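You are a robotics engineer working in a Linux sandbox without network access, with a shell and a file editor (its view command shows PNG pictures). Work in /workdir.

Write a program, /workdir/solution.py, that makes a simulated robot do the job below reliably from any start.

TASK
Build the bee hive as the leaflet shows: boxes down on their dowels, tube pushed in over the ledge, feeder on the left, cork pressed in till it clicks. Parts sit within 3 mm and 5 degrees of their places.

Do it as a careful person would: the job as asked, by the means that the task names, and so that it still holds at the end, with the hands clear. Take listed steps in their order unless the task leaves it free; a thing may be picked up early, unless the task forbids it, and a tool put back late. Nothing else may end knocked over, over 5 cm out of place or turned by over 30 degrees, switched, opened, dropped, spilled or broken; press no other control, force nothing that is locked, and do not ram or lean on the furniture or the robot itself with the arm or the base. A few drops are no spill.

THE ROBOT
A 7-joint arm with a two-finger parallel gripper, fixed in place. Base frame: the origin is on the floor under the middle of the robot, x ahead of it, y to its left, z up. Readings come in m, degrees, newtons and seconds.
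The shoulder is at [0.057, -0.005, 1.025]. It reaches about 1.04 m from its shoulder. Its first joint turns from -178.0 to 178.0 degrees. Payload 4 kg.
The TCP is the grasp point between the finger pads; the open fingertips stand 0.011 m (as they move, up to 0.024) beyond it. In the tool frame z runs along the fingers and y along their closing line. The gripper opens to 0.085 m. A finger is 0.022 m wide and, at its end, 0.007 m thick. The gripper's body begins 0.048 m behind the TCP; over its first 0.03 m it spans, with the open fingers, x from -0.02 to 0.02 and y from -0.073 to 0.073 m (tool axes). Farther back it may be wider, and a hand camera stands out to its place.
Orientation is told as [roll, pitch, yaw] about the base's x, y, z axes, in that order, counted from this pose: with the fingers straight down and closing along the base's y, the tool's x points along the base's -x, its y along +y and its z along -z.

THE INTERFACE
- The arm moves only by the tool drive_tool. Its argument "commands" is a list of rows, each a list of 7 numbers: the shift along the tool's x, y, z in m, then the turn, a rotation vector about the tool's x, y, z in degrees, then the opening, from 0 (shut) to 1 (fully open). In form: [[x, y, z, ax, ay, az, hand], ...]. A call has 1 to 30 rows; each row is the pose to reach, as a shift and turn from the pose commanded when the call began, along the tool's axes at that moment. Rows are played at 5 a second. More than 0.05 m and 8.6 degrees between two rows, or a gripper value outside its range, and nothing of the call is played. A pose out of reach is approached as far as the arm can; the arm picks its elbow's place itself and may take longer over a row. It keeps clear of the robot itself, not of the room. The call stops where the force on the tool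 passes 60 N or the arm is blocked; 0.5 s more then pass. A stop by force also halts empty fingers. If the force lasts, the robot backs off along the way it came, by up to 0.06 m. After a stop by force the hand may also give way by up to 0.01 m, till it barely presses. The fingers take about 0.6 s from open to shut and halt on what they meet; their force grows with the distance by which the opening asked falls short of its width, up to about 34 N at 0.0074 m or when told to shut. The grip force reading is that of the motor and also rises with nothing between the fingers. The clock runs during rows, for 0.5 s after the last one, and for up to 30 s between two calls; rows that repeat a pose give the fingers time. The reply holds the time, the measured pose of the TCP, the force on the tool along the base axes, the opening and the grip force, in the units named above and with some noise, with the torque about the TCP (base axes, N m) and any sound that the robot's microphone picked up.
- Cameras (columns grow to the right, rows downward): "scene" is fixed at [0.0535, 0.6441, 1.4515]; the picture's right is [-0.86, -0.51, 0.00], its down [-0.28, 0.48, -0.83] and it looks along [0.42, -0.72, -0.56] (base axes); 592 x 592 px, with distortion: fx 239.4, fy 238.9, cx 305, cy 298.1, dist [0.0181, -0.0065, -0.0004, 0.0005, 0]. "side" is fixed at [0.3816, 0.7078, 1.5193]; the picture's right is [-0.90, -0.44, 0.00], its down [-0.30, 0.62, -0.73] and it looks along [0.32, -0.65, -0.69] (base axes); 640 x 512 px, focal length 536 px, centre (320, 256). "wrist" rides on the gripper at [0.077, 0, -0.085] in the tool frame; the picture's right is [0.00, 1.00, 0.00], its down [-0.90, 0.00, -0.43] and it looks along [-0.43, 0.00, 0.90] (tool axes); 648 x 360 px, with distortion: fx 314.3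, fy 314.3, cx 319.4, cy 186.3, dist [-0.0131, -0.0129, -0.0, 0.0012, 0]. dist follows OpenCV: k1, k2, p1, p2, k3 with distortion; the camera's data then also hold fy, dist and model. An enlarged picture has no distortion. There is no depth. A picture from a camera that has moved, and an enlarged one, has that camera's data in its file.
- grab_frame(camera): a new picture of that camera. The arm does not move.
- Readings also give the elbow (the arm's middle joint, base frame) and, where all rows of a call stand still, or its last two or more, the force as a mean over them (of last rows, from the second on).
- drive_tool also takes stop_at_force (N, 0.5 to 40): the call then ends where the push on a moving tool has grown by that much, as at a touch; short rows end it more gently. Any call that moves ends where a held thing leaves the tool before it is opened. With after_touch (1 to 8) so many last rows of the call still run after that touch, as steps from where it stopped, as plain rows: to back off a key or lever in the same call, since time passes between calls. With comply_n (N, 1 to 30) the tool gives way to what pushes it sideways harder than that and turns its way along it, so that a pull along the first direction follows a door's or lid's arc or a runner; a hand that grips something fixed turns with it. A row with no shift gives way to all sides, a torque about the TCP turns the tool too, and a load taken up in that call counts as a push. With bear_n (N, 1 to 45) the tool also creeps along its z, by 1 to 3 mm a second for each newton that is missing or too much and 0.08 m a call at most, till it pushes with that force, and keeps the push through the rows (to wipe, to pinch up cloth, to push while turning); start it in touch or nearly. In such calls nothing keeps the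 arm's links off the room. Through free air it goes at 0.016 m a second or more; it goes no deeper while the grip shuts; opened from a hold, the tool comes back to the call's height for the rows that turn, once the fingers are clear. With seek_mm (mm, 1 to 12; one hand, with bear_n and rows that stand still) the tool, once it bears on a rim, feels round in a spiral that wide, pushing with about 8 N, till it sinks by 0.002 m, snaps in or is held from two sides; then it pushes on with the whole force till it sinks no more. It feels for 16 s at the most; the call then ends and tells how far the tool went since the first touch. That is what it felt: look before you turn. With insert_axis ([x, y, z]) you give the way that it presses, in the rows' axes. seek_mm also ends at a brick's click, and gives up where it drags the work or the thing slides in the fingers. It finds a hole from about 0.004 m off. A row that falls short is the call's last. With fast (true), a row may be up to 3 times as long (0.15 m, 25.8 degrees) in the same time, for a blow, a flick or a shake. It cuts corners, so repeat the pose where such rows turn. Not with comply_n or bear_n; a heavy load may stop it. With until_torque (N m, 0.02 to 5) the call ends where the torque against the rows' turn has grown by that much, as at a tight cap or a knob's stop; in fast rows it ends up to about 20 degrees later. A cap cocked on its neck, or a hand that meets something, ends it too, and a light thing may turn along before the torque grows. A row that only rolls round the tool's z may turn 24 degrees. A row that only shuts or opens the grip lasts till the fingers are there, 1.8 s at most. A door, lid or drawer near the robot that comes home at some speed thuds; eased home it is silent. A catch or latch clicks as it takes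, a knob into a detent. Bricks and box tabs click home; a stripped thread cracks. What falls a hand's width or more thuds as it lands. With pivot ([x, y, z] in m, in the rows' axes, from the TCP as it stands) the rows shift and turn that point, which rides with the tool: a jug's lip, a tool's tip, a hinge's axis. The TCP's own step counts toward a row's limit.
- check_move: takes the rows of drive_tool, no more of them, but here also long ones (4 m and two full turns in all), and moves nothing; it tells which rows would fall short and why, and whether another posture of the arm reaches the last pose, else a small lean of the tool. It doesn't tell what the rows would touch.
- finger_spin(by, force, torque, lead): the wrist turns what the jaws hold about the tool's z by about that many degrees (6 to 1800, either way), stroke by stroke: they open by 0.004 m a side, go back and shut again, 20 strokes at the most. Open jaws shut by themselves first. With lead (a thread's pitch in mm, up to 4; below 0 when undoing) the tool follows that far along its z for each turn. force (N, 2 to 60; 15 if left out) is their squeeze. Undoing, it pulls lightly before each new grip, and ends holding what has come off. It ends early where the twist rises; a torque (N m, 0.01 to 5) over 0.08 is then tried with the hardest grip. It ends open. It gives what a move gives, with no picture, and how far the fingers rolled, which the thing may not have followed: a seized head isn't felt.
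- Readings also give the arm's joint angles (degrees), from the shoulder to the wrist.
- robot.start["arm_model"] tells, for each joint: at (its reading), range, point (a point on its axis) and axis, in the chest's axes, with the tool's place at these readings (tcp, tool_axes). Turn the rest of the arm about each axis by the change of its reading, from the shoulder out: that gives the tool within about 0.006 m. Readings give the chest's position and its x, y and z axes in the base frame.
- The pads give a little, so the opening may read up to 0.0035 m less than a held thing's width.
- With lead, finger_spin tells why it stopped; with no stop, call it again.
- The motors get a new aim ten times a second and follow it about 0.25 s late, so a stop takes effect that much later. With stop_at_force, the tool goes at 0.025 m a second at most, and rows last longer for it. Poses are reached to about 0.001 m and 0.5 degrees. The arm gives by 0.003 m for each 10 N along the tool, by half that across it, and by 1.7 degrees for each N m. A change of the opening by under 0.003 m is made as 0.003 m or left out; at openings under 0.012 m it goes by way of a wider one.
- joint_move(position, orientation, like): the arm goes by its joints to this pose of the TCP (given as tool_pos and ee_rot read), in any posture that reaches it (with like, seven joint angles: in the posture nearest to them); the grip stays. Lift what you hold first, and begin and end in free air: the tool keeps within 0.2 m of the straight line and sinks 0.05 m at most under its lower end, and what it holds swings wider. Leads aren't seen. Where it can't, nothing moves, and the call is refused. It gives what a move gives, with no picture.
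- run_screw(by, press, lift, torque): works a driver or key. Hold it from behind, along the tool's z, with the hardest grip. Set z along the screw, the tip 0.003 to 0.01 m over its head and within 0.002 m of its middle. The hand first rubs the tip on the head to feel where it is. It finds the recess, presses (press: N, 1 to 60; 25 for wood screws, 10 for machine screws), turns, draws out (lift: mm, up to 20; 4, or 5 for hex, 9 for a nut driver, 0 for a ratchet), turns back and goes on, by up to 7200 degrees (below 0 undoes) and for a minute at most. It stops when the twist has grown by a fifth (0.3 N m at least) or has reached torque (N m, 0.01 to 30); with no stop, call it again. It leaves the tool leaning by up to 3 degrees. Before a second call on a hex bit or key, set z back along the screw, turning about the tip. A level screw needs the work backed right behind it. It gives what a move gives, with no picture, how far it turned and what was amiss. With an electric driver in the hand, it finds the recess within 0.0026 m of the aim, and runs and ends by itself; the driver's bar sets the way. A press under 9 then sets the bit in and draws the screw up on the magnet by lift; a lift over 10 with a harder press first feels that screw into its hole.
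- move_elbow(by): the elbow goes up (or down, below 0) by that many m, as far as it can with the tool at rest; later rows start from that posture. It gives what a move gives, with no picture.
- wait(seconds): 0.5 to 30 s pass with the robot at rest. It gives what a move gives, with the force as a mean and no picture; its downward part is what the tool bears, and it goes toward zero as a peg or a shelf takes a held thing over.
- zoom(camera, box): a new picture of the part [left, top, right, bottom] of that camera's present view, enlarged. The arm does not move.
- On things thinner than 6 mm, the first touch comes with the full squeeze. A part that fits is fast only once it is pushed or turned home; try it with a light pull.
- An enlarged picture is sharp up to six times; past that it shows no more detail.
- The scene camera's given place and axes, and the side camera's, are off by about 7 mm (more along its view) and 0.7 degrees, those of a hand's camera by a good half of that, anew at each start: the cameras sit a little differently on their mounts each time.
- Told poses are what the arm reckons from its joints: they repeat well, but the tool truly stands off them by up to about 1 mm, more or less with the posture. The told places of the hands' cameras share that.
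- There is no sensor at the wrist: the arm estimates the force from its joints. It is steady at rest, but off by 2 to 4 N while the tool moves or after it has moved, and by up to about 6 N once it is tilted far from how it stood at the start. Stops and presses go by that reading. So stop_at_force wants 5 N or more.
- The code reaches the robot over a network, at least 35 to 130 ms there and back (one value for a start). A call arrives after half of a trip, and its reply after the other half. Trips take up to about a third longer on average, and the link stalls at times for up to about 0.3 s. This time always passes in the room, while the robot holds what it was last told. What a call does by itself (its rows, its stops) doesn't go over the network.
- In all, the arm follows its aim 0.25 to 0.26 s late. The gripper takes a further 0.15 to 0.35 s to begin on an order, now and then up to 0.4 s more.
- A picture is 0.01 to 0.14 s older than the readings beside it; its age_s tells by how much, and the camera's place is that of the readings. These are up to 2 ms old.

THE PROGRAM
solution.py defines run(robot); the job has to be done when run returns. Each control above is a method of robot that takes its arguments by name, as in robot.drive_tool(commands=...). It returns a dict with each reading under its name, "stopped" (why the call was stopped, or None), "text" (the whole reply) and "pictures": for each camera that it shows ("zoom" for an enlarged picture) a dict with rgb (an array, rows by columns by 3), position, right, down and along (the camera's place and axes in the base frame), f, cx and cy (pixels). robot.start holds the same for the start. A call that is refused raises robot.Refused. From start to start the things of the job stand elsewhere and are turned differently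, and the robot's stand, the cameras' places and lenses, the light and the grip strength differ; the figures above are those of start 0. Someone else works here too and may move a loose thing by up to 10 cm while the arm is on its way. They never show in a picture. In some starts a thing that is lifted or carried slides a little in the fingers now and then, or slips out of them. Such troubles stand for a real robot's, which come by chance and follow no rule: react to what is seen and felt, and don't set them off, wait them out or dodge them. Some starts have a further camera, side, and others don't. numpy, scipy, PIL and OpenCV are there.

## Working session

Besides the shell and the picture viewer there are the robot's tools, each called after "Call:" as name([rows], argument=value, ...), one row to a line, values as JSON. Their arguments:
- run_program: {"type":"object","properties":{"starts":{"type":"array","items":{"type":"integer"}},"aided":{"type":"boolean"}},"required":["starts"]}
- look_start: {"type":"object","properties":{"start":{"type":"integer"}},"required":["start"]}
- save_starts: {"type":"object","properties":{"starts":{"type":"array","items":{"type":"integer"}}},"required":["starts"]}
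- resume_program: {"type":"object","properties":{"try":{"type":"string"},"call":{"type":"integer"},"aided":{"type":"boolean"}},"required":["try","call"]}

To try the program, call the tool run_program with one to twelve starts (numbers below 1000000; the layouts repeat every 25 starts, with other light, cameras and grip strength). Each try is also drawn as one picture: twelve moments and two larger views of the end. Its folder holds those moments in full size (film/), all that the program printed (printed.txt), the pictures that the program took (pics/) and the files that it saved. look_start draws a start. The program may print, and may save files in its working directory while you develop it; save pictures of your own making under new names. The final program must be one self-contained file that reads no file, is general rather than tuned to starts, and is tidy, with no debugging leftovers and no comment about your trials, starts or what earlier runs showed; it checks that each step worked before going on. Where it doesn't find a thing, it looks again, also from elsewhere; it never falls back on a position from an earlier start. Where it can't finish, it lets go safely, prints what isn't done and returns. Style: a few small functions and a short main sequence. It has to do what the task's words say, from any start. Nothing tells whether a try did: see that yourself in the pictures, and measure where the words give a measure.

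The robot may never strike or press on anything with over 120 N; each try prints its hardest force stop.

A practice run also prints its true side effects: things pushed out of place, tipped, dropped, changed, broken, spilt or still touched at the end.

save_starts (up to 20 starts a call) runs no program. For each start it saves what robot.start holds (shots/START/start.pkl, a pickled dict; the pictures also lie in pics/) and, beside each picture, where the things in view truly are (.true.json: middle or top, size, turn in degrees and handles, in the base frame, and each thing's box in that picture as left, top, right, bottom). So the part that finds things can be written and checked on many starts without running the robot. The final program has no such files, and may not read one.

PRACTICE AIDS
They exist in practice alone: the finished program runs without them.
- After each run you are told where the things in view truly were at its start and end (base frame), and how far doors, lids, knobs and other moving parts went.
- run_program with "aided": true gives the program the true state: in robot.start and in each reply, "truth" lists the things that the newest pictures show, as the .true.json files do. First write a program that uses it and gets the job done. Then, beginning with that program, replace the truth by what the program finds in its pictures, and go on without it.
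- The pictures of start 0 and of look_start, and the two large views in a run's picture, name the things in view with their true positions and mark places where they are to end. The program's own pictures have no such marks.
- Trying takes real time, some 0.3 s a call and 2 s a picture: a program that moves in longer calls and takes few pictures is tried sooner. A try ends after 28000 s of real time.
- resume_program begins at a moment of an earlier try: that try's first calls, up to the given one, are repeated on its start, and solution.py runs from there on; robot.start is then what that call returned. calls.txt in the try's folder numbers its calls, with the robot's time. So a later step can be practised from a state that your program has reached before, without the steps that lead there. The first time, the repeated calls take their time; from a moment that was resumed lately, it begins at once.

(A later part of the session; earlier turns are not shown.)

```bash
cd /workdir && sed -n 1,420p solution.py
```

```text
"""Builds the bee hive, guided by the hand camera and by touch.

Lengths are in mm and angles in degrees. A pose is a 4 x 4 matrix. Every part's z axis points
the way it comes off the hive; the hive's x axis points from its ledge to its back.
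"""
from contextlib import suppress
from dataclasses import dataclass
from functools import lru_cache
from itertools import product, takewhile

import cv2
import numpy as np
from numpy.linalg import inv, norm
from scipy.optimize import least_squares
from scipy.spatial.transform import Rotation


class Trouble(Exception):
    """A step has not worked; it may be tried again."""


# ---------------------------------------------------------------- poses

def pose(x=0, y=0, z=0, rx=0, ry=0, rz=0):
    T = np.eye(4)
    T[:3, :3], T[:3, 3] = cv2.Rodrigues(np.radians([rx, ry, rz]))[0], (x, y, z)
    return T


def numbers(T):
    return np.r_[T[:3, 3], Rotation.from_matrix(T[:3, :3]).as_rotvec(degrees=True)]


def carry(T, points):
    return np.asarray(points, float) @ T[:3, :3].T + T[:3, 3]


def unit(v):
    return v / (norm(v, axis=-1, keepdims=True) + 1e-12)


def angle(a, b):
    return np.degrees(np.arccos(np.clip(unit(a) @ unit(b), -1, 1)))


def heading(v):
    return np.degrees(np.arctan2(v[1], v[0]))


def grid(*axes):
    return np.stack(np.meshgrid(*axes), -1).reshape(-1, len(axes)).astype(float)


def around(reach, step):
    return np.arange(-(reach // step), reach // step + 1) * step


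# ---------------------------------------------------------------- shapes

class Block:
    def __init__(self, x, y, z):
        self.low, self.high = np.array([x, y, z], float).T

    def holds(self, P, margin):
        return ((P > self.low - margin) & (P < self.high + margin)).all(-1)

    def cloud(self, step):
        return grid(*[np.linspace(a, b, int((b - a) / step) + 2) for a, b in zip(self.low, self.high)])

    def edges(self):
        """Rows of a point on an edge and the edge's direction."""
        rows = []
        for axis, u, v in product(range(3), (0, 1), (0, 1)):
            n = int((self.high - self.low)[axis] / 5) + 1
            rows += [[*(self.low + np.roll([(i + 0.5) / n, u, v], axis) * (self.high - self.low)),
                      *np.eye(3)[axis]] for i in range(n)]
        return np.array(rows)


class Round:
    """A turned body, given by (height, radius) pairs along the z axis of a pose."""

    def __init__(self, profile, T=pose()):
        (self.z, self.r), self.T = np.array(profile, float).T, T

    def holds(self, P, margin):
        x, y, z = np.moveaxis(carry(inv(self.T), P), -1, 0)
        return ((z > self.z[0] - margin) & (z < self.z[-1] + margin)
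                & (np.hypot(x, y) < np.interp(z, self.z, self.r) + margin))

    def placed(self, P, D):
        return np.c_[carry(self.T, P), D @ self.T[:3, :3].T]

    def circle(self, z, r):
        a = np.linspace(0, 2 * np.pi, int(8 + 2.5 * r), endpoint=False)
        return self.placed(np.c_[r * np.cos(a), r * np.sin(a), z + 0 * a], np.c_[-np.sin(a), np.cos(a), 0 * a])

    def edges(self):
        return np.vstack([self.circle(z, r) for z, r in zip(self.z, self.r)])

    def cloud(self, _):
        return self.edges()[:, :3]

    def flanks(self, eye):
        """The lines along which the sight from the eye grazes it."""
        x, y, z = carry(inv(self.T), eye)
        rows = [np.zeros((0, 6))]
        for i, side in product(np.flatnonzero(np.diff(self.z) > 1.2), (-1, 1)):
            (z0, z1), (r0, r1) = self.z[i:i + 2], self.r[i:i + 2]
            a = np.arctan2(y, x) + side * np.arccos(np.clip(
                (r0 + (z - z0) * (r1 - r0) / (z1 - z0)) / (np.hypot(x, y) + 1e-9), -1, 1))
            start = np.array([r0 * np.cos(a), r0 * np.sin(a), z0])
            line = np.array([r1 * np.cos(a), r1 * np.sin(a), z1]) - start
            n = int((z1 - z0) / 2) + 1
            rows.append(self.placed(start + np.outer((np.arange(n) + 0.5) / n, line), np.tile(unit(line), (n, 1))))
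        return np.vstack(rows)


RAY = np.cumsum(np.minimum(0.5 * 1.2 ** np.arange(55), 5))


class Shape:
    """Solids less hollows. A turned shape shows only its outline and the given rings."""

    def __init__(self, solids, hollows=(), rings=None):
        self.solids, self.hollows = list(solids), list(hollows)
        self.all = np.vstack([body.edges() for body in self.solids + self.hollows])
        self.bounds = Block(*zip(self.all[:, :3].min(0), self.all[:, :3].max(0)))
        self.middle = (self.bounds.low + self.bounds.high) / 2
        self.points = self.all[:, :3]
        self.turned = rings is not None
        self.lines = (np.vstack([self.all[:0]] + [solids[0].circle(*ring) for ring in rings])
                      if self.turned else self.creases())

    def creases(self):
        P, D = self.all[:, None, :3], self.all[:, None, 3:]
        u = unit(np.cross(D, D + np.where(abs(D[..., 2:]) > 0.5, [1, 0, 0], [0, 0, 1])))
        a = (np.arange(8)[:, None] + 0.5) * np.pi / 4
        filled = self.holds(P + 0.2 * (u * np.cos(a) + np.cross(D, u) * np.sin(a))).sum(1)
        return self.all[np.isin(filled, (1, 2, 6, 7))]

    def holds(self, P, margin=0):
        inside = self.bounds.holds(P, margin + 0.5)
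        Q = P[inside]
        solid = np.any([body.holds(Q, margin) for body in self.solids], 0)
        hollow = np.any([body.holds(Q - [0, 0, lift], 0.01 - margin)
                         for body in self.hollows for lift in {0, 2 * max(margin, 0)}], 0)
        inside[inside] = solid & ~hollow
        return inside

    def hides(self, P, eye, ray=RAY, margin=-0.05):
        return self.holds(P[:, None] + unit(eye - P)[:, None] * ray[:, None], margin).any(1)

    def seen_from(self, eye):
        rows = np.vstack([body.flanks(eye) for body in self.solids if isinstance(body, Round)]
                         + [self.all if self.turned else self.all[:0]])
        P, ray = rows[:, :3], np.r_[-RAY[:10], 0, RAY[:10]]
        aside = 0.2 * unit(np.cross(rows[:, 3:], eye - P))
        outline = self.hides(P + aside, eye, ray, 0) != self.hides(P - aside, eye, ray, 0)
        rows = np.vstack([self.lines, rows[outline]])
        return rows[~self.hides(rows[:, :3], eye)]


# ---------------------------------------------------------------- the hand

DOWN = pose(ry=180)
CAMERA = pose(77, 0, -85) @ pose(ry=-25.5) @ pose(rz=90)
BODY = [Block((-20, 20), (-45, 45), (-78, -48)), Block((-45, 45), (-45, 45), (-310, -78)),
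        Block((45, 100), (-28, 28), (-115, -62)), Block((45, 90), (-45, 45), (-200, -140))]


def tips(width):
    """How far the fingertips stand beyond the TCP at an opening."""
    return np.sqrt(57 ** 2 - (width / 2 - 5) ** 2) - 33


def fingers(width):
    """Pads and links; the knuckles stand out wide even when the pads are together."""
    tip, pad, knuckle = tips(width), width / 2, 64 + width / 8
    links = ((11, pad + 7.5, (tip - 5, tip)), (11, pad + 14, (tip - 42, tip - 5)), (18, pad + 31, (-70, tip - 42)),
             (14, (pad + 31 + knuckle) / 2, (-70, -34)), (14, knuckle, (-96, -48)))
    return [Block((-half, half), sorted((side * pad, side * outer)), z)
            for side in (-1, 1) for half, outer, z in links]


@lru_cache
def hand_cloud(width):
    return np.vstack([block.cloud(16) for block in BODY] + [block.cloud(7) for block in fingers(width)])


class Grasp:
    """A way to hold a part: the tool's pose in the part, from the place of the fingertips."""

    def __init__(self, place, width, cost=0):
        self.tool, self.width, self.cost = place @ DOWN @ pose(z=-tips(width)), width, cost


def rail_grasps(places, width, lowest):
    """Across a wall or bar that runs along the x axis of each place, the tips down to a height."""
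    return [Grasp(place @ pose(z=lowest + 11 * abs(np.sin(np.radians(lean)))) @ pose(rz=way)
                  @ pose(x=-12 * np.sin(np.radians(lean)), ry=lean), width)
            for place, way, lean in product(places, (0, 180), around(48, 8))]


def round_grasps(low, high, radius):
    """Across a plug's head at every slant, or over its two ends; the better the pads cover it, the cheaper."""
    covers = {}
    heights, touch = np.arange(low - 6, high, 0.5), np.arange(low, high)
    for slant, spare in product(around(150, 15), (2.5, 5.5)):
        s, c = np.sin(np.radians(slant)), np.cos(np.radians(slant))
        x, dz = -np.sign(slant) * max(radius - spare - 11 * abs(c), 0), touch - heights[:, None]
        cover = np.clip(np.minimum(dz * c - x * s, 22 - 2 * abs(dz * s + x * c)), 0, 10).sum(1)
        lowest, highest = heights - 11 * abs(s), heights + 11 * abs(s)
        for free in (lowest >= low - 6, lowest >= low + 2.5, (lowest >= low - 6) & (highest <= high - 2.5)):
            covers[x, heights[np.argmax(cover * free)], slant] = np.max(cover * free)
    most = max(covers.values())
    return ([Grasp(pose(x, 0, z, ry=slant), 2 * radius, 60 * (1 - cover / most) ** 2)
             for (x, z, slant), cover in covers.items() if cover > 0.15 * most]
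            + [Grasp(pose(z=high / 2, rx=90) @ pose(z=spare - radius), high, 8 + 2 * spare) for spare in (2.5, 5.5)])


# ---------------------------------------------------------------- the kit

@dataclass(eq=False)
class Part:
    name: str
    colours: list                   # its paint, then other colours that it shows
    shape: Shape
    rests: tuple = (pose(),)        # the ways it can lie on a flat top
    grasps: list = ()
    period: int = 180               # the turn after which its shape repeats
    spins: tuple = (0,)             # the turns that make no difference to it
    marks: tuple = ()               # unpainted patches, which tell its front
    support: "Part" = None
    seat: np.ndarray = None         # its place in the support
    depth: float = 11               # how far it engages
    push: float = 8                 # N with which it is set in
    clicks: bool = False            # whether it has to be pressed till it clicks
    presses: int = 0                # how often it has been pressed
    T: np.ndarray = None            # where it is, if known
    loose: bool = True

    @property
    def centre(self):
        return carry(self.T, self.shape.middle)

    @property
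    def core(self):
        """Points within its outline, and clear of the dowels that it may sit on."""
        return self.shape.middle + 0.78 * (self.shape.points - self.shape.middle)

    @property
    def span(self):
        return norm(self.shape.bounds.high - self.shape.bounds.low)

    @property
    def small(self):
        return self.span < 150

    @property
    def goal(self):
        return self.support.T @ self.seat


def square(half, low, high):
    return Block((-half, half), (-half, half), (low, high))


def dowels(z):
    return [Round([(z - 1, 4), (z + 7.5, 4), (z + 11, 1.6)], pose(k, k)) for k in (-60, 60)]


def box(name, paint, height, hollows, marks=(), **more):
    walls = [pose(rz=a) @ pose(y=60) for a in (0, 90, 180, 270)]
    ends = [grid(k + around(1, 1), k + around(1, 1), [height + 11.2]) for k in (-60, 60)]
    return Part(name, [paint, "warm"], Shape([square(70, 0, height)] + dowels(height), hollows),
                grasps=rail_grasps(walls, 20, height - 25), marks=ends + list(marks),
                spins=(0,) if marks else (0, 180), **more)


def plug(name, profile, head, rings=(), **more):
    return Part(name, ["warm"], Shape([Round(profile)], rings=rings), (pose(), pose(ry=90), pose(ry=180)),
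                round_grasps(*head), period=360, spins=range(0, 360, 15), **more)


def make_fittings():
    """The floor board, the feeder's block and the leaflet."""
    board = [square(70, -20, 0), Block((-125, 85), (-85, 85), (-30, -20)), Block((-108, -70), (-30, 30), (-20, -1))]
    block = Shape([square(30, 0, 22)], [Round([(0, 11), (22, 11)])])
    return (Part("floor board", ["warm"], Shape(board + dowels(0)), period=360, loose=False),
            Part("feeder block", ["brown"], block, period=90),
            Part("leaflet", list(HUES), Shape([Block((-210, 210), (0, 297), (-2, 0))]), (pose(rx=60),), loose=False))


def make_parts(floor):
    """The parts in the leaflet's order."""
    lining = [carry(pose(rz=a), grid(around(30, 6), [49.7], [27, 32, 37])) for a in (0, 180, 270)]
    entrance = Round([(6, 8.7), (26, 8.7)], pose(-44, 0, 26, ry=-90))
    nest = box("nest box", "blue", 50, [square(50, 0, 50), entrance], lining, support=floor, seat=pose())
    tube = plug("entrance tube", [(0, 6.1), (3, 8), (26, 8), (26.01, 10.5), (52, 10.5)], (27, 52, 10.5),
                support=nest, seat=pose(z=-0.5) @ entrance.T, depth=26, push=14)
    brood = box("brood box", "green", 50, [square(50, 5, 50), square(30, 0, 5)], support=floor, seat=pose(z=50))
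    tray = [square(50, 5, 35), square(12, 0, 5)]
    lower = box("lower honey box", "warm", 35, tray, support=floor, seat=pose(z=100))
    upper = box("upper honey box", "warm", 35, tray, support=floor, seat=pose(z=135))
    ring = Round([(19, 23), (20.3, 23)], pose(y=36))
    holes = [Round([(0, 10.5), (20.3, 10.5)], pose(y=36)), Round([(0, 9.5), (20, 9.5)], pose(y=-36))]
    lid = Part("lid", ["red"], Shape([square(74, 0, 20), Block((-60, 60), (-8, 8), (20, 38)), ring], holes),
               grasps=rail_grasps([pose()], 16, 22.5), period=360, marks=[ring.circle(20.5, 17)[:, :3]],
               support=floor, seat=pose(z=170))
    cork = plug("cork", [(0, 7.5), (2.5, 9), (12, 9), (12.01, 12.5), (28.6, 12.5), (30, 11.3)], (12, 30, 12.5),
                support=lid, seat=pose(0, -36, 8), depth=12, clicks=True)
    jar = [(0, 7.5), (3, 10), (16, 10), (16.01, 18), (25.3, 18), (25.31, 16.8), (57, 16.8), (59.1, 16), (60, 14)]
    feeder = plug("feeder", jar, (33, 60, 17), [(25.4, 16.85)], support=lid, seat=pose(0, 36, 4), depth=16)
    return [nest, tube, brood, lower, upper, lid, cork, feeder]


# ---------------------------------------------------------------- seeing

HUES = {"warm": (42, 19, 0.17), "blue": (215, 22, 0.3), "green": (122, 38, 0.17),
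        "red": (358, 14, 0.35), "brown": (17, 7, 0.35)}    # hue, its spread, least saturation
STILL = (20, 20, 0.4, 0.1, 0.1, 10)                        # how far a thing on the table may be off its guess
LOOSE = (5, 5, 5, 5, 5, 5)
WIDE, NARROW = (4, 2.5, 1.5, 0.8, 0.5), (1.2, 0.8, 0.5)     # how far edges are sought, round by round


class Shot:
    """An undistorted picture with the camera's pose and the things that may be in the way."""

    def __init__(self, data, mount, grey, screens):
        u, _, v = np.linalg.svd(np.c_[data["right"], data["down"], data["along"]])
        told = pose(*np.multiply(data["position"], 1000))
        told[:3, :3] = u @ v
        self.T, self.f, self.c = told @ mount, data["f"], np.array([data["cx"], data["cy"]])
        self.eye, self.screens = self.T[:3, 3], screens
        self.rgb = cv2.GaussianBlur(np.float32(data["rgb"]), (0, 0), 0.7)
        self.hsv = cv2.cvtColor(self.rgb / np.float32(grey), cv2.COLOR_RGB2HSV)

    def pixels(self, P):
        Q = carry(inv(self.T), P)
        return self.c + self.f * Q[..., :2] / np.maximum(Q[..., 2:], 1)

    def scale(self, point):
        return self.f / norm(point - self.eye)

    def shows(self, P, apart_from=None):
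        uv = self.pixels(P)
        free = ((uv > 3) & (uv < np.array(self.rgb.shape[1::-1]) - 4)).all(-1)
        for shape, T in self.screens:
            if shape is not apart_from:
                free &= ~shape.hides(carry(inv(T), P), carry(inv(T), self.eye), margin=-0.8)
        return free

    def edges(self, shape, T):
        rows = shape.seen_from(carry(inv(T), self.eye))
        return rows[self.shows(carry(T, rows[:, :3]), shape)]

    def normals(self, rows, T):
        uv = self.pixels(carry(T, rows[:, :3]))
        return uv, unit(self.pixels(carry(T, rows[:, :3] + 0.1 * rows[:, 3:])) - uv)[:, ::-1] * [1, -1]

    def mask(self, colour):
        hue, spread, least = HUES[colour]
        return np.float32((hue_gap(self.hsv[..., 0], hue) < spread) & (self.hsv[..., 1] > least)
                          & (self.hsv[..., 2] > 0.2))


def sample(image, uv, how=cv2.INTER_LINEAR):
    flat = np.float32(uv).reshape(len(uv), -1, 2)
    return cv2.remap(image, flat, None, how).reshape(uv.shape[:-1] + image.shape[2:])


def hue_gap(a, b):
    return abs((a - b + 180) % 360 - 180)


def table_grey(rgb):
    """The commonest nearly neutral colour."""
    rgb = cv2.blur(np.float32(rgb), (5, 5)).reshape(-1, 3) + 1
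    rgb = rgb[rgb[:, 1] > 60]
    tint, mode = np.log(rgb[:, ::2] / rgb[:, 1:2]), 0
    for reach in (0.35, 0.2, 0.12, 0.08):
        near = norm(tint - mode, axis=1) < reach
        mode = np.median(tint[near], 0)
    return np.median(rgb[near], 0)


def match(shot, shape, T, span):
    """Pairs the shape's edges with the picture's, up to span mm away: points, pixels, normals, weights, gaps."""
    rows = shot.edges(shape, T)
    if len(rows) < 12:
        raise Trouble("it is out of sight")
    uv, n = shot.normals(rows, T)
    span = max(2.5, span * shot.scale(carry(T, shape.middle)))
    steps, along = around(span + 1, 0.5), n[:, None, None, ::-1] * [1, -1] * around(2, 1)[:, None]
    profile = sample(shot.rgb, uv[:, None, None] + n[:, None, None] * steps[:, None, None] + along,
                     cv2.INTER_CUBIC).mean(2)
    slope = norm(profile[:, 2:] - profile[:, :-2], axis=-1)
    a, b, c = slope[:, :-2], slope[:, 1:-1], slope[:, 2:]
    merit = (b >= a) * (b > c) * (b > 3) * np.sqrt(b) * np.exp(-(steps[2:-2] / span) ** 2)
    best = np.arange(len(rows)), merit.argmax(1)
    gap = steps[2:-2][best[1]] + np.clip(0.25 * (a - c)[best] / np.minimum((a - 2 * b + c)[best], -1e-6), -1, 1)
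    return rows[:, :3], uv + n * gap[:, None], n, (merit[best] > 0) * np.minimum(b[best] / 15, 1), gap


def adjust(shots, shape, poses, sigma, spans, guesses):
    """The numbers v, of spread sigma, for which poses(v) puts the shape's edges on those of each shot."""
    v = np.zeros(len(sigma))
    for span in spans:
        pairs = [match(shot, shape, T, span) for shot, T in zip(shots, guesses)]

        def misfit(v):
            out = [v / sigma]
            for shot, T, (P, uv, n, weight, _) in zip(shots, poses(v), pairs):
                soft = max(0.6, span * shot.scale(T[:3, 3]) / 4)
                gap = ((shot.pixels(carry(T, P)) - uv) * n).sum(1) / soft
                out.append(weight * np.sign(gap) * np.sqrt(np.log1p(gap ** 2)) * soft)
            return np.concatenate(out)
        v = v + least_squares(lambda d: misfit(v + d), 0 * v, max_nfev=8).x
        guesses = poses(v)
```

```bash
cd /workdir && sed -n 420,760p solution.py
```

```text
        guesses = poses(v)
    return v


def refine(shot, shape, T, sigma, frame=None, spans=WIDE):
    """Improves a pose; sigma is counted in the frame. Gives the share of edges that agree, and the pose."""
    frame = pose(*carry(T, shape.middle)) if frame is None else frame
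    rest = inv(frame) @ T
    try:
        v = adjust([shot], shape, lambda v: [frame @ pose(*v) @ rest], np.array(sigma), spans, [T])
        T = frame @ pose(*v) @ rest
        *_, weight, gap = match(shot, shape, T, 0.7)
    except Trouble:
        return 0, T
    return np.mean((weight > 0.25) & (abs(gap) < max(1.1, 0.3 * shot.scale(T[:3, 3])))), T


def sweep(shot, shape, guesses, shifts, step):
    """Tries each guess at each shift; gives each one's best place, the likeliest first."""
    blur = max(1, 0.6 * step * shot.scale(carry(guesses[0], shape.middle)))
    gx, gy = (cv2.Sobel(shot.rgb, -1, *d) for d in ((1, 0), (0, 1)))
    lines = cv2.Canny(np.int16(gx), np.int16(gy), 16, 32, L2gradient=True) > 0
    ways = unit(np.dstack([(gx * gx - gy * gy).sum(2), 2 * (gx * gy).sum(2)])) * lines[..., None]
    ways = cv2.GaussianBlur(np.float32(ways), (0, 0), blur) * np.float32(blur * 2.5)
    found = []
    for T in guesses:
        rows = shot.edges(shape, T)
        if len(rows) >= 12:
            rows = rows[::len(rows) // 200 + 1]
            n = shot.normals(rows, T)[1]
            seen = sample(ways, shot.pixels(carry(T, rows[:, :3]) + shifts[:, None]))
            score = np.clip((seen * np.c_[n[:, 0] ** 2 - n[:, 1] ** 2, 2 * n.prod(1)]).sum(2), 0, 1).mean(1)
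            found.append((score.max(), pose(*shifts[score.argmax()]) @ T))
    return [T for _, T in sorted(found, key=lambda pair: -pair[0])]


def resting(part, rest, x, y, table, yaw):
    T = pose(rz=yaw) @ rest @ pose(*-part.shape.middle)
    return pose(x, y, table - carry(T, part.shape.points)[:, 2].min()) @ T


def best(fits):
    return max(fits, key=lambda fit: fit[0], default=(0, None))


def recognise(shot, part, place, level, rests, sigma=STILL):
    """The best fit of a part that lies near a place, in one of the given ways."""
    step, turn, fits = (1.5, 8, []) if part.small else (3, 5, [])
    shifts = grid(around(22 * step, step), around(22 * step, step), [0])
    for rest in rests:
        yaws = [0] if part.shape.turned and abs(rest[2, 2]) > 0.5 else np.arange(0, part.period, turn)
        guesses = sweep(shot, part.shape, [resting(part, rest, *place[:2], level, a) for a in yaws], shifts, step)
        fits += [refine(shot, part.shape, T, sigma) for T in guesses[:3]]
        fits += [(quality - 0.12, T) for quality, T in [refine(shot, part.shape, T, LOOSE) for T in guesses[:2]]]
    return best(fits)


def find_leaflet(shot, leaflet, table):
    """Its pose, if it stands at the back of the table."""
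    guesses = [resting(leaflet, leaflet.rests[0], 1000, y, table, yaw - 90)
               for y, yaw in product(around(400, 200), around(30, 3))]
    guesses = sweep(shot, leaflet.shape, guesses, grid(around(180, 6), around(108, 6), [0]), 6)
    quality, T = best(refine(shot, leaflet.shape, T, STILL, spans=(12, 6, 3)) for T in guesses[:4])
    return T if quality > 0.8 and len(shot.edges(leaflet.shape, T)) > 100 else None


def colours(shot, part, T, P):
    """Hue, saturation and brightness at those of a part's points that show."""
    P = carry(T, P[~part.shape.hides(P, carry(inv(T), shot.eye))])
    uv = shot.pixels(P[shot.shows(P, part.shape)])
    return sample(shot.hsv, uv, cv2.INTER_NEAREST).T if len(uv) > 3 else np.zeros((3, 0))


def painted(shot, part, T):
    """The share of a part at a pose that shows its paint."""
    P = carry(T, part.core)
    uv = shot.pixels(P[shot.shows(P, part.shape)])
    return sample(shot.mask(part.colours[0]), uv).mean() if len(uv) else 0


def facing(shot, part, T):
    """Of the quarter turns of a box or lid, the one whose marks lie on unpainted patches."""
    turns = [T @ pose(rz=a) for a in range(0, 360 // len(part.spins), 90)]
    rim = grid(around(45, 5), [63], [part.shape.solids[0].high[2] + 0.5])
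    paint = np.median((np.hstack([colours(shot, part, turn, rim)[0] for turn in turns]) + 90) % 360) - 90

    def bare(hue, saturation, brightness):
        wood = np.clip(hue_gap(hue, paint) / 8, 0, 1) * (hue_gap(hue, 30) < 30) * (saturation > 0.2)
        return np.median(wood + (saturation <= 0.2) * (brightness > 0.8)) - 0.5 if len(hue) else 0
    votes = [sum(bare(*colours(shot, part, turn, P)) for P in part.marks) for turn in turns]
    if np.diff(np.sort(votes))[-1] < 0.3:
        raise Trouble("its front can't be told")
    return turns[np.argmax(votes)]


def patches(shot, part, known, table):
    """Places with a patch of the part's colour and size that no known thing explains, the clearest first."""
    colour, explained = part.colours[0], np.zeros(shot.rgb.shape[:2], np.uint8)
    for other in sorted(known, key=lambda other: other.centre[2]):
        outline = cv2.convexHull(np.int32(shot.pixels(carry(other.T, other.shape.solids[0].cloud(8)))))
        cv2.fillConvexPoly(explained, outline, int(colour in other.colours))
    mask = shot.mask(colour) * (1 - cv2.dilate(explained, np.ones((5, 5), np.uint8)))
    cell, radius = 3, 15 if part.shape.turned else 30 if part.small else 80
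    places = grid(np.arange(200, 1160, cell), np.arange(-850, 850, cell), [table + (20 if part.small else 30)])
    places = places.reshape(-1, 960 // cell, 3)
    plan = sample(mask, shot.pixels(places))
    disc = cv2.getStructuringElement(cv2.MORPH_ELLIPSE, (2 * (radius // cell) + 1,) * 2)
    share = cv2.GaussianBlur(cv2.filter2D(plan, -1, disc / disc.sum()), (0, 0), radius / cell / 3)
    clearness = share - cv2.blur(plan, (3 * len(disc),) * 2)
    peaks = ((share > 0.2) & (clearness > 0.08) & (share == cv2.dilate(share, disc))
             & (norm(places[..., :2], axis=-1) < 1080))
    return list(places[peaks][np.argsort(-clearness[peaks])][:6])


# ---------------------------------------------------------------- the arm

SHOULDER, WRIST, UP = np.array([60, 0, 1025]), np.array([0, 0, -309.5]), np.array([0, 0, 1])
UPPER_ARM, FOREARM, OPEN = 421, 314, 85


def stance(T):
    """Position, lean about x and y, and yaw; the yaw is counted from the last joint's stop."""
    lean = unit(np.cross(UP, -T[:3, 2])) * angle(UP, -T[:3, 2])
    yaw, ahead = heading((pose(0, 0, 0, *-lean) @ T @ DOWN)[:, 0]), heading(carry(T, WRIST) - SHOULDER)
    return np.r_[T[:3, 3], lean[:2], (yaw - ahead) % 360 + ahead]


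def forearm(wrist):
    """The forearm's direction with the elbow up, and the elbow's axis; the wrist is counted from the shoulder."""
    far, hinge = norm(wrist), unit(np.cross(UP, wrist))
    drop = np.arccos(np.clip((far ** 2 + FOREARM ** 2 - UPPER_ARM ** 2) / (2 * far * FOREARM), -1, 1))
    return unit(carry(pose(0, 0, 0, *hinge * np.degrees(drop)), wrist)), hinge


def forearm_cloud(T):
    """Points on the forearm's axis, wherever the arm may put its elbow."""
    wrist = carry(T, WRIST) - SHOULDER
    axis = wrist - np.outer(np.arange(0, FOREARM, 50), forearm(wrist)[0])
    return np.vstack([carry(pose(*SHOULDER, *unit(wrist) * swivel), axis) for swivel in around(70, 35)])


def attainable(T, most):
    """Whether the wrist is within a distance of the shoulder, and not bent too far."""
    wrist = carry(T, WRIST) - SHOULDER
    return 300 < norm(wrist) < most and angle(forearm(wrist)[0], T[:3, 2]) <= 114


def strain(T, most=726):
    """How awkward a pose of the tool is for the arm; infinite where the arm can't take it."""
    wrist = carry(T, WRIST) - SHOULDER
    if wrist[0] < 100 or T[2, 2] > -0.48 or not attainable(T, most):
        return np.inf
    (along, hinge), twist = forearm(wrist), abs(stance(T)[5] - heading(wrist) - 180)
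    if np.cross(along, T[:3, 2]) @ hinge < 0.2 or twist > 160:
        return np.inf
    return (angle(UP, -T[:3, 2]) / 15) ** 2 + (max(norm(wrist) - 690, 0) / 20) ** 2 + (twist / 130) ** 4


def raised(T, z):
    """The pose at least at a height, leaning outward as far as the arm's joints demand."""
    T = pose(z=max(z - T[2, 3], 0)) @ T
    spot, hinge = pose(*T[:3, 3]), unit(np.cross(T[:3, 3] - SHOULDER, UP))
    leans = (spot @ pose(0, 0, 0, *hinge * a) @ inv(spot) @ T for a in range(0, 60, 2))
    return next((lean for lean in leans if attainable(lean, 728)), T)


def line(A, B, step, turn, pivot=np.zeros(3)):
    """Poses from A to B, along which a point of the tool goes straight."""
    a, b = (np.r_[carry(T, pivot), stance(T)[3:]] for T in (A, B))
    n = int(max(norm(b[:3] - a[:3]) / step, norm(b[3:] - a[3:]) / turn)) + 1
    return [pose(*v[:5]) @ pose(rz=v[5]) @ DOWN @ pose(*-pivot) for v in np.linspace(a, b, n + 1)[1:]]


def cheapest(options, allowed):
    """Of rows that begin with a cost, the cheapest that is allowed."""
    options = sorted((option for option in options if option[0] < np.inf), key=lambda option: option[0])
    return next((option for option in options if allowed(*option[1:])), None)


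class Arm:
    def __init__(self, robot):
        self.robot, self.opening, self.heard_click = robot, OPEN, False
        self.read(robot.start)

    def read(self, reply):
        self.T = pose(*np.multiply(reply["tool_pos"], 1000))
        self.T[:3, :3] = Rotation.from_euler("xyz", reply["ee_rot"], degrees=True).as_matrix() @ DOWN[:3, :3]
        self.width = 1000 * reply["grip_width"]
        self.heard_click |= "snap" in str(reply.get("heard"))
        return reply

    def unfold(self):
        """Takes the posture with the elbow up and the wrist in the middle of its range."""
        self.read(self.robot.joint_move(position=[0.55, 0, 1.23], orientation=[0, 35, 180],
                                        like=[0, 10, 0, 70, 0, 60, 0]))

    def play(self, poses, **options):
        steps = [numbers(inv(self.T) @ T) for T in poses]
        rows = np.array([[*step[:3] / 1000, *step[3:], self.opening / OPEN] for step in steps])
        return self.read(self.robot.drive_tool(commands=rows.tolist(), **options))

    def move(self, T, step=32, turn=7, pivot=np.zeros(3), **options):
        while True:
            poses = line(self.T, T, step, turn, pivot)
            reply = self.play(poses[:22], **options)
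            if reply["stopped"] or norm((poses[:22][-1] - self.T)[:3, 3]) > 15:
                raise Trouble(f"the arm stopped short ({reply['stopped'] or 'out of reach'})")
            if len(poses) <= 22:
                return

    def settle(self, T):
        """Goes the last bit slowly and comes to rest."""
        reply = self.play(line(self.T, T, 8, 3) + [T] * 2)
        if reply["stopped"]:
            raise Trouble(f"the arm stopped short ({reply['stopped']})")

    def creep(self, shift, force):
        """Goes straight on till it meets a force."""
        n = min(30, int(norm(shift)) + 1)
        return self.play([pose(*shift * (i + 1) / n) @ self.T for i in range(n)], stop_at_force=force)

    def grip(self, opening):
        if opening != self.opening:
            self.opening = opening
            self.play([self.T] * 3)


# ---------------------------------------------------------------- finding things

GOOD = 0.62                                 # share of a shape's edges that must agree with a picture
SAG = 8                                     # allowance for a load that slides down in the fingers
SIGHT = pose(77, 0, -85) @ pose(ry=-16)     # a ray of the camera that is well clear of the fingers
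LOOKOUTS = [pose(*SHOULDER) @ pose(rz=side) @ pose(out, 0, 210) @ pose(rz=180) @ pose(ry=lean) @ DOWN
            for side, out, lean in ((0, 500, 35), (32, 500, 35), (-32, 500, 35), (15, 620, 30), (-15, 620, 30),
                                    (20, 400, 25), (-20, 400, 25), (52, 550, 30), (-52, 550, 30))]


def offset(part, A, B):
    """Distance and angle between two poses of a part."""
    turn = (angle(A[:3, 2], B[:3, 2]) if part.shape.turned
            else min(norm(numbers(inv(A) @ B @ pose(rz=a))[3:]) for a in part.spins))
    return norm(carry(A, part.shape.middle) - carry(B, part.shape.middle)), turn


class Bench:
    """Knows where things are, and moves the hand among them."""

    def __init__(self, robot):
        self.robot, self.arm = robot, Arm(robot)
        self.floor, self.block, self.leaflet = make_fittings()
        self.parts = make_parts(self.floor)
        self.mount, self.grey, self.table, self.calibrated = pose(), None, 740, False
        self.load = self.grasp = None   # the part in the hand, and the tool's pose in that part
        self.setbacks = 0               # steps in a row that have failed; each brings other points of view

    def known(self):
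        return [thing for thing in [self.floor, self.block, self.leaflet] + self.parts
                if thing.T is not None and thing is not self.load]

    def clear(self, T, cloud, margin, apart_from=()):
        P = carry(T, cloud)
        return P[:, 2].min() > self.table + min(margin, 2) and not any(
            thing.shape.holds(carry(inv(thing.T), P), margin).any()
            for thing in self.known() if thing not in apart_from)

    def room(self, T, cloud, margin, apart_from=()):
        """Whether the hand and the forearm are clear of things at a pose of the tool."""
        return self.clear(T, cloud, margin, apart_from) and self.clear(pose(), forearm_cloud(T), margin + 50)

    def route(self, goal):
        """Stops that lead up, over and down, no higher than needed; a load stays low for as long as it has room."""
        start, cloud, pivot = self.arm.T, hand_cloud(round(self.arm.width)), np.zeros(3)
        lowest, berth, corners = self.table + 170, 18, [goal]

        def free(T, margin):
            return self.room(T, cloud, margin) and carry(T, cloud)[:, 2].min() > self.table + min(margin, 10)
        if self.load:
            points = carry(inv(self.grasp), self.load.shape.points)
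            cloud, pivot = np.vstack([cloud, points, points + SAG * UP]), points.mean(0)
            level = line(start, pose(z=min(start[2, 3] - goal[2, 3], 0)) @ goal, 12, 5, pivot)
            level = list(takewhile(lambda T: strain(T) < np.inf and free(T, 10), level))
            start = next((T for T in level[:2:-1] if free(T, 40)), start)
            corner = raised(pose(y=start[1, 3] - goal[1, 3]) @ goal, 0)
            lowest, berth, corners = self.table, 10, [goal] + [corner] * int(strain(corner, 730) < np.inf)
        for z, corner in product(max(lowest, min(start[2, 3], goal[2, 3])) + np.arange(0, 420, 10), corners):
            stops = [start, raised(start, z), raised(corner, z), raised(goal, z), goal]
            if all(free(T, margin) for A, B, margin in zip(stops[1:], stops[2:], (berth, berth, 0))
                   for T in line(A, B, 12, 5, pivot)):
                return stops, pivot
        raise Trouble("there is no free way")

    def travel(self, goal):
        """Takes the hand to a pose, more slowly with a part that could roll away."""
        stops, pivot = self.route(goal)
        for stop in stops:
            if norm(numbers(inv(self.arm.T) @ stop)) > 4:
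                self.arm.move(stop, 18 if self.load and self.load.shape.turned else 32, pivot=pivot)
        self.arm.settle(goal)

    def shot(self, target=None, size=None):
        """A picture of all that the camera sees, or of so many mm round a target."""
        lens = self.robot.start["pictures"]["wrist"]
        whole = np.array(lens["rgb"].shape[1::-1])
        corner, span = 0 * whole, whole
        if target is not None:
            x, y, z = carry(inv(self.arm.T @ CAMERA @ self.mount), target)
            span = whole * np.clip(lens["f"] * size / z / whole[1], 1 / 6, 1)
            corner = np.clip(np.array([lens["cx"], lens["cy"]]) + lens["f"] * np.array([x, y]) / z - span / 2,
                             0, whole - span)
        box = np.r_[corner, corner + span].astype(int).tolist()
        data = self.robot.zoom(camera="wrist", box=box)["pictures"]["zoom"]
        self.grey = table_grey(data["rgb"]) if self.grey is None else self.grey
        hand = Shape(fingers(self.arm.width - 6)), self.arm.T     # narrower, so that the pads' edges are left out
        return Shot(data, self.mount, self.grey, [hand] + [(thing.shape, thing.T) for thing in self.known()])

    def face(self, part, distance, slant, side=0):
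        """Brings the camera before a part, about so far off the vertical and turned about so far aside."""
        ahead = pose(*part.centre) @ pose(rz=heading(part.centre - SHOULDER) + 180)
        options = []
        for turn, lean, back in product(around(150, 15), around(56, 7), (0, 60, 120)):
            T = ahead @ pose(rz=turn) @ pose(ry=lean) @ DOWN @ pose(z=-distance - back) @ inv(SIGHT)
            misfit = ((abs(lean) - slant) / 5) ** 2 + ((turn - side) / 30) ** 2 + back / 10
            options.append((strain(T, 720) + misfit, T))
        head = carry(part.T, part.shape.points[part.shape.points[:, 2] > part.shape.middle[2] + 2][::7])

        def hidden(T):
            return np.any([other.shape.hides(carry(inv(other.T), head), carry(inv(other.T) @ T, SIGHT[:3, 3]))
                           for other in self.known() if other is not part] + [np.zeros(len(head))], 0).mean()
        for most in (0.15, 0.5):
            choice = cheapest(options, lambda T: self.room(T, hand_cloud(OPEN), 25) and hidden(T) < most)
            if choice:
                self.travel(choice[1])
                self.arm.grip(OPEN)
                return self.shot(part.centre, 100 if part.small else 1.1 * part.span)
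        raise Trouble("there is no free view of it")

    def scan(self, wanted):
        """Looks over the table, from one place after another, till the wanted things are found."""
        for lookout in np.roll(LOOKOUTS, -max(self.setbacks - 2, 0), axis=0):
            if all(thing.T is not None for thing in wanted):
                return
```

```bash
cd /workdir && sed -n 760,1083p solution.py
```

```text
                return
            self.travel(lookout)
            self.arm.grip(OPEN)
            overview = self.shot()
            if self.leaflet.T is None:
                self.leaflet.T = find_leaflet(overview, self.leaflet, self.table)
            self.identify(overview, wanted if self.floor.T is None else wanted + [self.block])
        if any(thing.T is None for thing in wanted):
            raise Trouble("not found: " + ", ".join(thing.name for thing in wanted if thing.T is None))

    def identify(self, overview, wanted):
        """Takes a closer picture of each patch that may be a missing thing, and of such a thing's seat."""
        for small, colour in product((False, True), HUES):
            kind = [thing for thing in wanted if (thing.small, thing.colours[0]) == (small, colour)]
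            places = patches(overview, kind[0], self.known(), self.table) if kind else []
            places += [carry(thing.goal, thing.shape.middle) for thing in kind
                       if thing.support and not thing.support.loose]
            for place in places:
                missing = [thing for thing in kind if thing.T is None]
                if missing:
                    shot = self.shot(place, 120 if small else 1.4 * kind[0].span)
                    quality, T, thing = best((*self.examine(shot, thing, place), thing) for thing in missing)
                    if quality > (0.73 if thing.shape.turned else GOOD) and painted(shot, thing, T) > 0.15:
                        thing.T = T

    def examine(self, shot, part, place):
        """The best fit of a part in the direction of a place, on the table or on top of a known thing."""
        if part is self.floor:
            return recognise(shot, part, place, self.table, part.rests, (20, 20, 10, 0.5, 0.5, 10))
        tops = [(thing, solid, carry(thing.T, solid.high)[2]) for thing in self.known() if thing.T[2, 2] > 0.99
                for solid in thing.shape.solids if isinstance(solid, Block)]
        fits = []
        for thing, solid, level in [(None, None, self.table)] + tops:
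            spot = place + (place - shot.eye) * (level + 20 - place[2]) / (place - shot.eye)[2]
            borne = not thing or solid.holds(carry(inv(thing.T), [*spot[:2], level]), part.span / 6)
            if borne and not any(other.shape.solids[0].holds(carry(inv(other.T), spot), -part.span / 12)
                                 for other in self.known() if other is not part):
                fits.append(recognise(shot, part, spot, level, part.rests))
        return best(fit for fit in fits if fit[0] > 0 and self.clear(fit[1], part.core, -2, [part]))

    def calibrate(self):
        """Finds the floor board's place and the camera's seat on the hand from several views of the board."""
        floor, shots, guesses = self.floor, [], []
        floor.T = None
        self.arm.unfold()
        self.scan([floor])
        for slant, side in ((0, 0), (20, 90), (28, 135), (20, -90), (28, -135)):
            shots.append(self.face(floor, 290, slant, side))
            guess = sweep(shots[-1], floor.shape, [floor.T], grid(around(30, 3), around(30, 3), [0]), 3)
            guesses.append(best(refine(shots[-1], floor.shape, T, (20, 20, 20, 1, 1, 3)) for T in guess)[1])

        def poses(v):
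            return [shot.T @ inv(shot.T @ pose(*v[:6]) @ pose(*slack)) @ floor.T @ pose(*v[6:12])
                    for shot, slack in zip(shots, v[12:].reshape(-1, 6))]
        sigma = np.r_[[4] * 3, [0.4] * 3, [30] * 3, 0.3, 0.3, 5, ([0.3] * 3 + [0.05] * 3) * len(shots)]
        v = adjust(shots, floor.shape, poses, sigma, (4, 3, 2, 1.2, 0.8), guesses)
        self.mount, T = pose(*v[:6]), floor.T @ pose(*v[6:12])
        floor.T = pose(*T[:3, 3], rz=heading(T[:, 0]))
        self.table, self.calibrated = floor.T[2, 3] + floor.shape.bounds.low[2], True

    def inspect(self, part):
        """Takes a close look at a part, in its seat or wherever it is, and gives the picture."""
        shot = self.face(part, 260, 35 if part.small else 0, (0, 0, 60, -60)[self.setbacks % 4])
        quality, T, seated = 0, None, offset(part, part.T, part.goal)[0] < 20
        if seated and part.small:
            depths = np.outer(np.arange(-1, part.depth + 2, 0.5), part.goal[:3, 2])
            quality, T = best(refine(shot, part.shape, T, (0.4, 0.4, 3, 0.1, 0.1, 0.1), T, NARROW)
                              for T in [part.goal] + sweep(shot, part.shape, [part.goal], depths, 1))
        if quality < GOOD:
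            guesses = [part.T] + sweep(shot, part.shape, [part.T], grid(*[around(12, 1.5)] * 3), 1.5)
            quality, T = best(refine(shot, part.shape, T, LOOSE) for T in guesses)
        if quality < GOOD or not seated:
            penalty = 0.2 if part.small else 0.08
            quality, T = max((quality, T), self.examine(shot, part, part.centre),
                             key=lambda fit: fit[0] - penalty * (fit[1] is T))
        part.T = T if quality >= GOOD else None
        if part.T is None:
            raise Trouble("it is not where it was")
        return shot

    def locate(self, part):
        """Finds a part's pose; where it lies off the middle of the picture, a second look follows."""
        self.scan(self.parts)
        aim, shot = part.centre, self.inspect(part)
        if norm(part.centre - aim) > 18:
            shot = self.inspect(part)
        if part.marks:
            part.T = facing(shot, part, part.T)

    def check_neighbours(self, part):
        """Makes sure that the loose things round a part are where they were."""
        shot = self.shot()
        for other in self.known():
            rows = other.shape.seen_from(carry(inv(other.T), shot.eye))
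            if (other.loose and 0 < norm(other.centre - part.centre) < (other.span + part.span) / 2 + 60
                    and len(shot.edges(other.shape, other.T)) > 0.4 * len(rows)):
                quality, T = refine(shot, other.shape, other.T, (2, 2, 0.5, 0.1, 0.1, 2))
                other.T = T if quality > 0.5 else None
        self.scan(self.parts)


# ---------------------------------------------------------------- handling

ROOM = 11               # by which the fingers are opened wider than a part
DETOUR = 20             # the cost of setting a part down on its way
EASY, HARD = 70, 170    # costs of a route from which on detours, and then skew grasps, are considered
APPROACH = [(0, 0), (0, 25), (0, 50), (70, 0), (35, 50), (70, 50), (140, 25)]   # up, and back along the fingers


def link(starts, ends):
    """The cheapest grasp that serves at both ends of a move: cost, grasp, and the two ways."""
    return min(((grasp.cost + starts[grasp][0] + ends[grasp][0], grasp, starts[grasp], ends[grasp])
                for grasp in starts if grasp in ends), key=lambda route: route[0], default=(np.inf,))


class Builder(Bench):
    def __init__(self, robot):
        super().__init__(robot)
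        self.spots = []                     # places on the table that big parts have left
        self.tried = []                     # poses in which the hand has reached for a part
        self.origin = self.girth = None     # where the part in the hand came from, and its width there

    def holds(self, part, T, grasps, rolls=(0,)):
        """For each grasp that can hold the part at a pose, the best way: cost, tool pose and spun part."""
        spins, ways = [T @ pose(rz=a) for a in part.spins], {}

        def allowed(tool, spun, margin, cloud):
            approach = (pose(z=up) @ tool @ pose(z=-back) for up, back in APPROACH)
            return (not part.shape.holds(carry(inv(spun) @ tool, cloud), 1.5).any()
                    and all(self.room(T, cloud, margin, [part, part.support]) and self.clear(T, cloud, 1.5, [part])
                            for T in approach))
        for grasp in grasps:
            options, cloud = [], hand_cloud(grasp.width + ROOM)
            for roll in rolls:
                rolled = grasp.tool @ pose(z=12, rx=roll) @ pose(z=-12)
                for spun in spins:
                    tool = pose(z=0.4 * abs(roll)) @ spun @ rolled
                    cost = strain(tool) + strain(pose(z=25) @ tool) + roll ** 2 / 2 + 4 * (roll != 0)
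                    cost += 12 * sum(norm((T - tool)[:3] * [60, 60, 60, 1]) < 30 for T in self.tried)
                    options += [(cost, tool, spun, 9, cloud), (cost + 4, tool, spun, 3, cloud)]
            ways[grasp] = cheapest(options, allowed)
        return {grasp: way[:3] for grasp, way in ways.items() if way}

    def stops(self, part):
        """Poses on the table at which the part could be set down and taken anew."""
        spots = sorted(self.spots + [part.centre], key=lambda spot: norm(spot - part.centre))[:4]
        poses = [resting(part, rest, *spot[:2], self.table, yaw) for rest, spot in product(part.rests[:2], spots)
                 for yaw in ([0] if part.shape.turned and rest[2, 2] > 0.5 else range(0, 360, 45))]
        return [T for T in poses if self.clear(pose(z=3) @ T, part.shape.points, 25, [part])]

    def plan(self, part):
        """A grasp, the way to take the part with it, and the way to set it down: in its place or at a stop."""
        across = [grasp for grasp in part.grasps if abs(grasp.tool[2, 1]) < 0.5]
        ends = {grasp: (cost + grasp.cost, spun, True)
                for grasp, (cost, _, spun) in self.holds(part, part.goal, across).items()}
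        starts = self.holds(part, part.T, part.grasps)
        for T in self.stops(part):
            if link(starts, ends)[0] < EASY:
                break
            stop = self.holds(part, T, part.grasps)
            onward = DETOUR + link(stop, ends)[0] + norm(T[:3, 3] - part.centre) / 40
            ends.update({grasp: (cost + onward, spun, False) for grasp, (cost, _, spun) in stop.items()
                         if cost + onward < ends.get(grasp, [np.inf])[0]})
        if link(starts, ends)[0] > HARD:
            starts = self.holds(part, part.T, part.grasps, around(21, 3))
        cost, *route = link(starts, ends)
        if cost == np.inf:
            raise Trouble("there is no way to take it")
        return route

    def pick(self, part, grasp, tool, spun):
        arm = self.arm
        arm.grip(grasp.width + ROOM)
        self.travel(tool @ pose(z=-50))
        shot, sigma = self.shot(part.centre, 90 if part.small else 300), (4, 4, 0.3, 0.1, 0.1, 2)
        quality, part.T = refine(shot, part.shape, spun, sigma)
        rivals = sweep(shot, part.shape, [spun], grid(around(part.span / 4, 2), around(part.span / 4, 2), [0]), 2)
        if quality < max(0.5, best(refine(shot, part.shape, T, sigma) for T in rivals)[0] - 0.12):
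            raise Trouble("it has been moved")
        tool = part.T @ inv(spun) @ tool
        arm.move(tool, step=5, stop_at_force=10)
        arm.settle(tool)
        arm.grip(0)
        if not -4.5 < arm.width - grasp.width < 3:
            arm.grip(grasp.width + ROOM)
            raise Trouble("the fingers have missed it")
        self.load, self.grasp, self.origin, self.girth, part.presses = part, grasp.tool, part.T, grasp.width, 0
        if not part.small and part.centre[2] < self.table + 35:
            self.spots.append(part.centre)
        way = part.goal[:3, 2] if offset(part, part.T, part.goal)[0] < part.depth + 5 else UP
        arm.move(raised(pose(*30 * way) @ arm.T, 0), step=8)

    def check_hold(self):
        """Measures how the part sits in the fingers; it may have slid down, and a box may have turned."""
        part, arm = self.load, self.arm
        part.T = arm.T @ inv(self.grasp)
        if arm.width < self.girth - 5:
            raise Trouble("it has slipped out")
        shot = self.shot(part.centre, 90 if part.small else 300)
        pads = arm.T @ pose(z=12, ry=heading(-arm.T[2, [2, 0]]))
        swing, aside, sigma = (0, 2, (1, 0.7, 4, 0.2, 0.3, 0.2)) if part.small else (24, 16, (5, 2, 5, 3, 5, 1))
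        turns = [pads @ pose(ry=a) @ inv(pads) @ part.T for a in around(swing, 3)]
        guesses = sweep(shot, part.shape, turns, grid(around(aside, 1), [0], around(16, 1)) @ pads[:3, :3].T, 1)
        quality, T = refine(shot, part.shape, part.T, sigma, pads, NARROW)
        fits = [(quality + 0.05, T), refine(shot, part.shape, part.T, sigma, pads)]
        fits += [refine(shot, part.shape, T, sigma, pads, spans) for T, spans in product(guesses[:2], (WIDE, NARROW))]
        quality, T = best(fits)
        if quality < 0.5:
            raise Trouble("it can't be made out in the fingers")
        part.T, self.grasp = T, inv(T) @ arm.T

    def line_up(self, wanted, way):
        """Corrects the hand till the held part is at a pose, or nearly so along a way; tells whether it is."""
        for _ in range(4):
            tool = wanted @ self.grasp
            if strain(tool, 734) == np.inf or not self.room(tool, hand_cloud(round(self.arm.width)), -1):
                return False
            self.arm.settle(tool)
            self.check_hold()
            along = way * ((self.load.centre - carry(wanted, self.load.shape.middle)) @ way)
            error = max(offset(self.load, pose(*-0.65 * along) @ self.load.T, wanted))
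            if error < 0.8:
                break
        return error < 2

    def place(self, goal, way, depth, push):
        """Lines the held part up before its goal and moves it in against a way, till it bears."""
        arm = self.arm
        self.travel(pose(*way * (depth + 12 + SAG * way[2])) @ goal @ self.grasp)
        self.check_hold()
        aside = unit(np.cross(way, arm.T[:3, 1]))
        for shift in (0, 0, 2, -2):
            if not self.line_up(pose(*way * (depth + 5) + aside * shift) @ goal, way):
                break
            arm.creep(-way * (depth + 10 + push), push)
            if (arm.T @ inv(self.grasp) - goal)[:3, 3] @ way < max(depth / 2, 7):
                return self.let_go(way)
            arm.settle(pose(*way * depth) @ arm.T)
        for top in [part for part in self.parts if not part.small and not part.loose][-1:]:
            top.loose = True
        raise Trouble("it won't go in")

    def let_go(self, way):
        part, arm = self.load, self.arm
        part.T, self.load = arm.T @ inv(self.grasp), None
        arm.grip(self.girth + ROOM)
        arm.move(raised(pose(*way * 40) @ arm.T, 0), step=10)

    def free_hand(self):
        """A part that is still in the hand goes back where it came from; one that has fallen counts as lost."""
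        if self.load and self.arm.width < self.girth - 5:
            self.load.T, self.load = None, None
        if self.load:
            self.travel(pose(z=25) @ self.origin @ self.grasp)
            self.arm.creep(-45 * UP, 8)
            self.let_go(UP)

    def move_on(self, part):
        """Takes the part to its place, or to a stop from which it can be taken there."""
        self.check_neighbours(part)
        grasp, (_, tool, spun), (_, goal, final) = self.plan(part)
        self.tried.append(tool)
        self.pick(part, grasp, tool, spun)
        self.place(goal, *((goal[:3, 2], part.depth, part.push) if final else (UP, 0, 6)))

    def press(self, part):
        """Pushes a plug home with the shut fingers."""
        arm, way = self.arm, part.goal[:3, 2]
        end = part.T @ pose(z=part.shape.bounds.high[2] + 15)
        tools = [end @ pose(rz=a) @ pose(ry=slant) @ DOWN @ pose(z=5 - tips(0))
                 for a, slant in product(range(0, 360, 30), around(90, 6))]
        choice = cheapest([(strain(T), T) for T in tools],
                          lambda T: self.room(pose(*-way * 15) @ T, hand_cloud(0), 3, [part]))
        if not choice:
            raise Trouble("there is no way to press it")
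        arm.grip(0)
        self.travel(choice[1])
        force = 34 if part.clicks and not arm.heard_click else part.push
        arm.creep(-way * (20 + force), force)
        arm.move(choice[1], step=10)
        part.presses += 1

    def advance(self, part):
        """Takes a close look at a part, and does the next thing that it needs."""
        self.free_hand()
        self.locate(part)
        distance, turn = offset(part, part.T, part.goal)
        tolerance = 4 if part.presses else 1.5 if part.small else 3
        unlatched = part.clicks and not self.arm.heard_click and part.presses < 3
        if distance < tolerance and turn < 3.5 and not unlatched:
            part.loose = False
        elif part.small and distance < part.depth - 2 and turn < 7:
            self.press(part)
        else:
            self.move_on(part)

    def withdraw(self):
        """Sets down what may still be in the hand, and lifts the hand clear."""
        with suppress(Trouble, self.robot.Refused):
            self.free_hand()
        with suppress(Trouble, self.robot.Refused):
            if self.load:
                self.arm.creep(-UP * (self.arm.T[2, 3] - self.table), 8)
                self.let_go(UP)
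            self.travel(LOOKOUTS[0])


def run(robot):
    builder = Builder(robot)
    for _ in range(70):
        part = next((part for part in builder.parts if part.loose), None)
        if part is None or builder.setbacks > 7:
            break
        try:
            if not builder.calibrated:
                builder.calibrate()
            builder.advance(part)
            builder.setbacks = 0
        except (Trouble, robot.Refused) as trouble:
            print(f"{part.name}: {trouble}")
            builder.setbacks += 1
    builder.withdraw()
    undone = [part.name for part in builder.parts if part.loose] + ["the cork's click"] * (not builder.arm.heard_click)
    print("Not done: " + ", ".join(undone) if undone else "The hive is built.")
```

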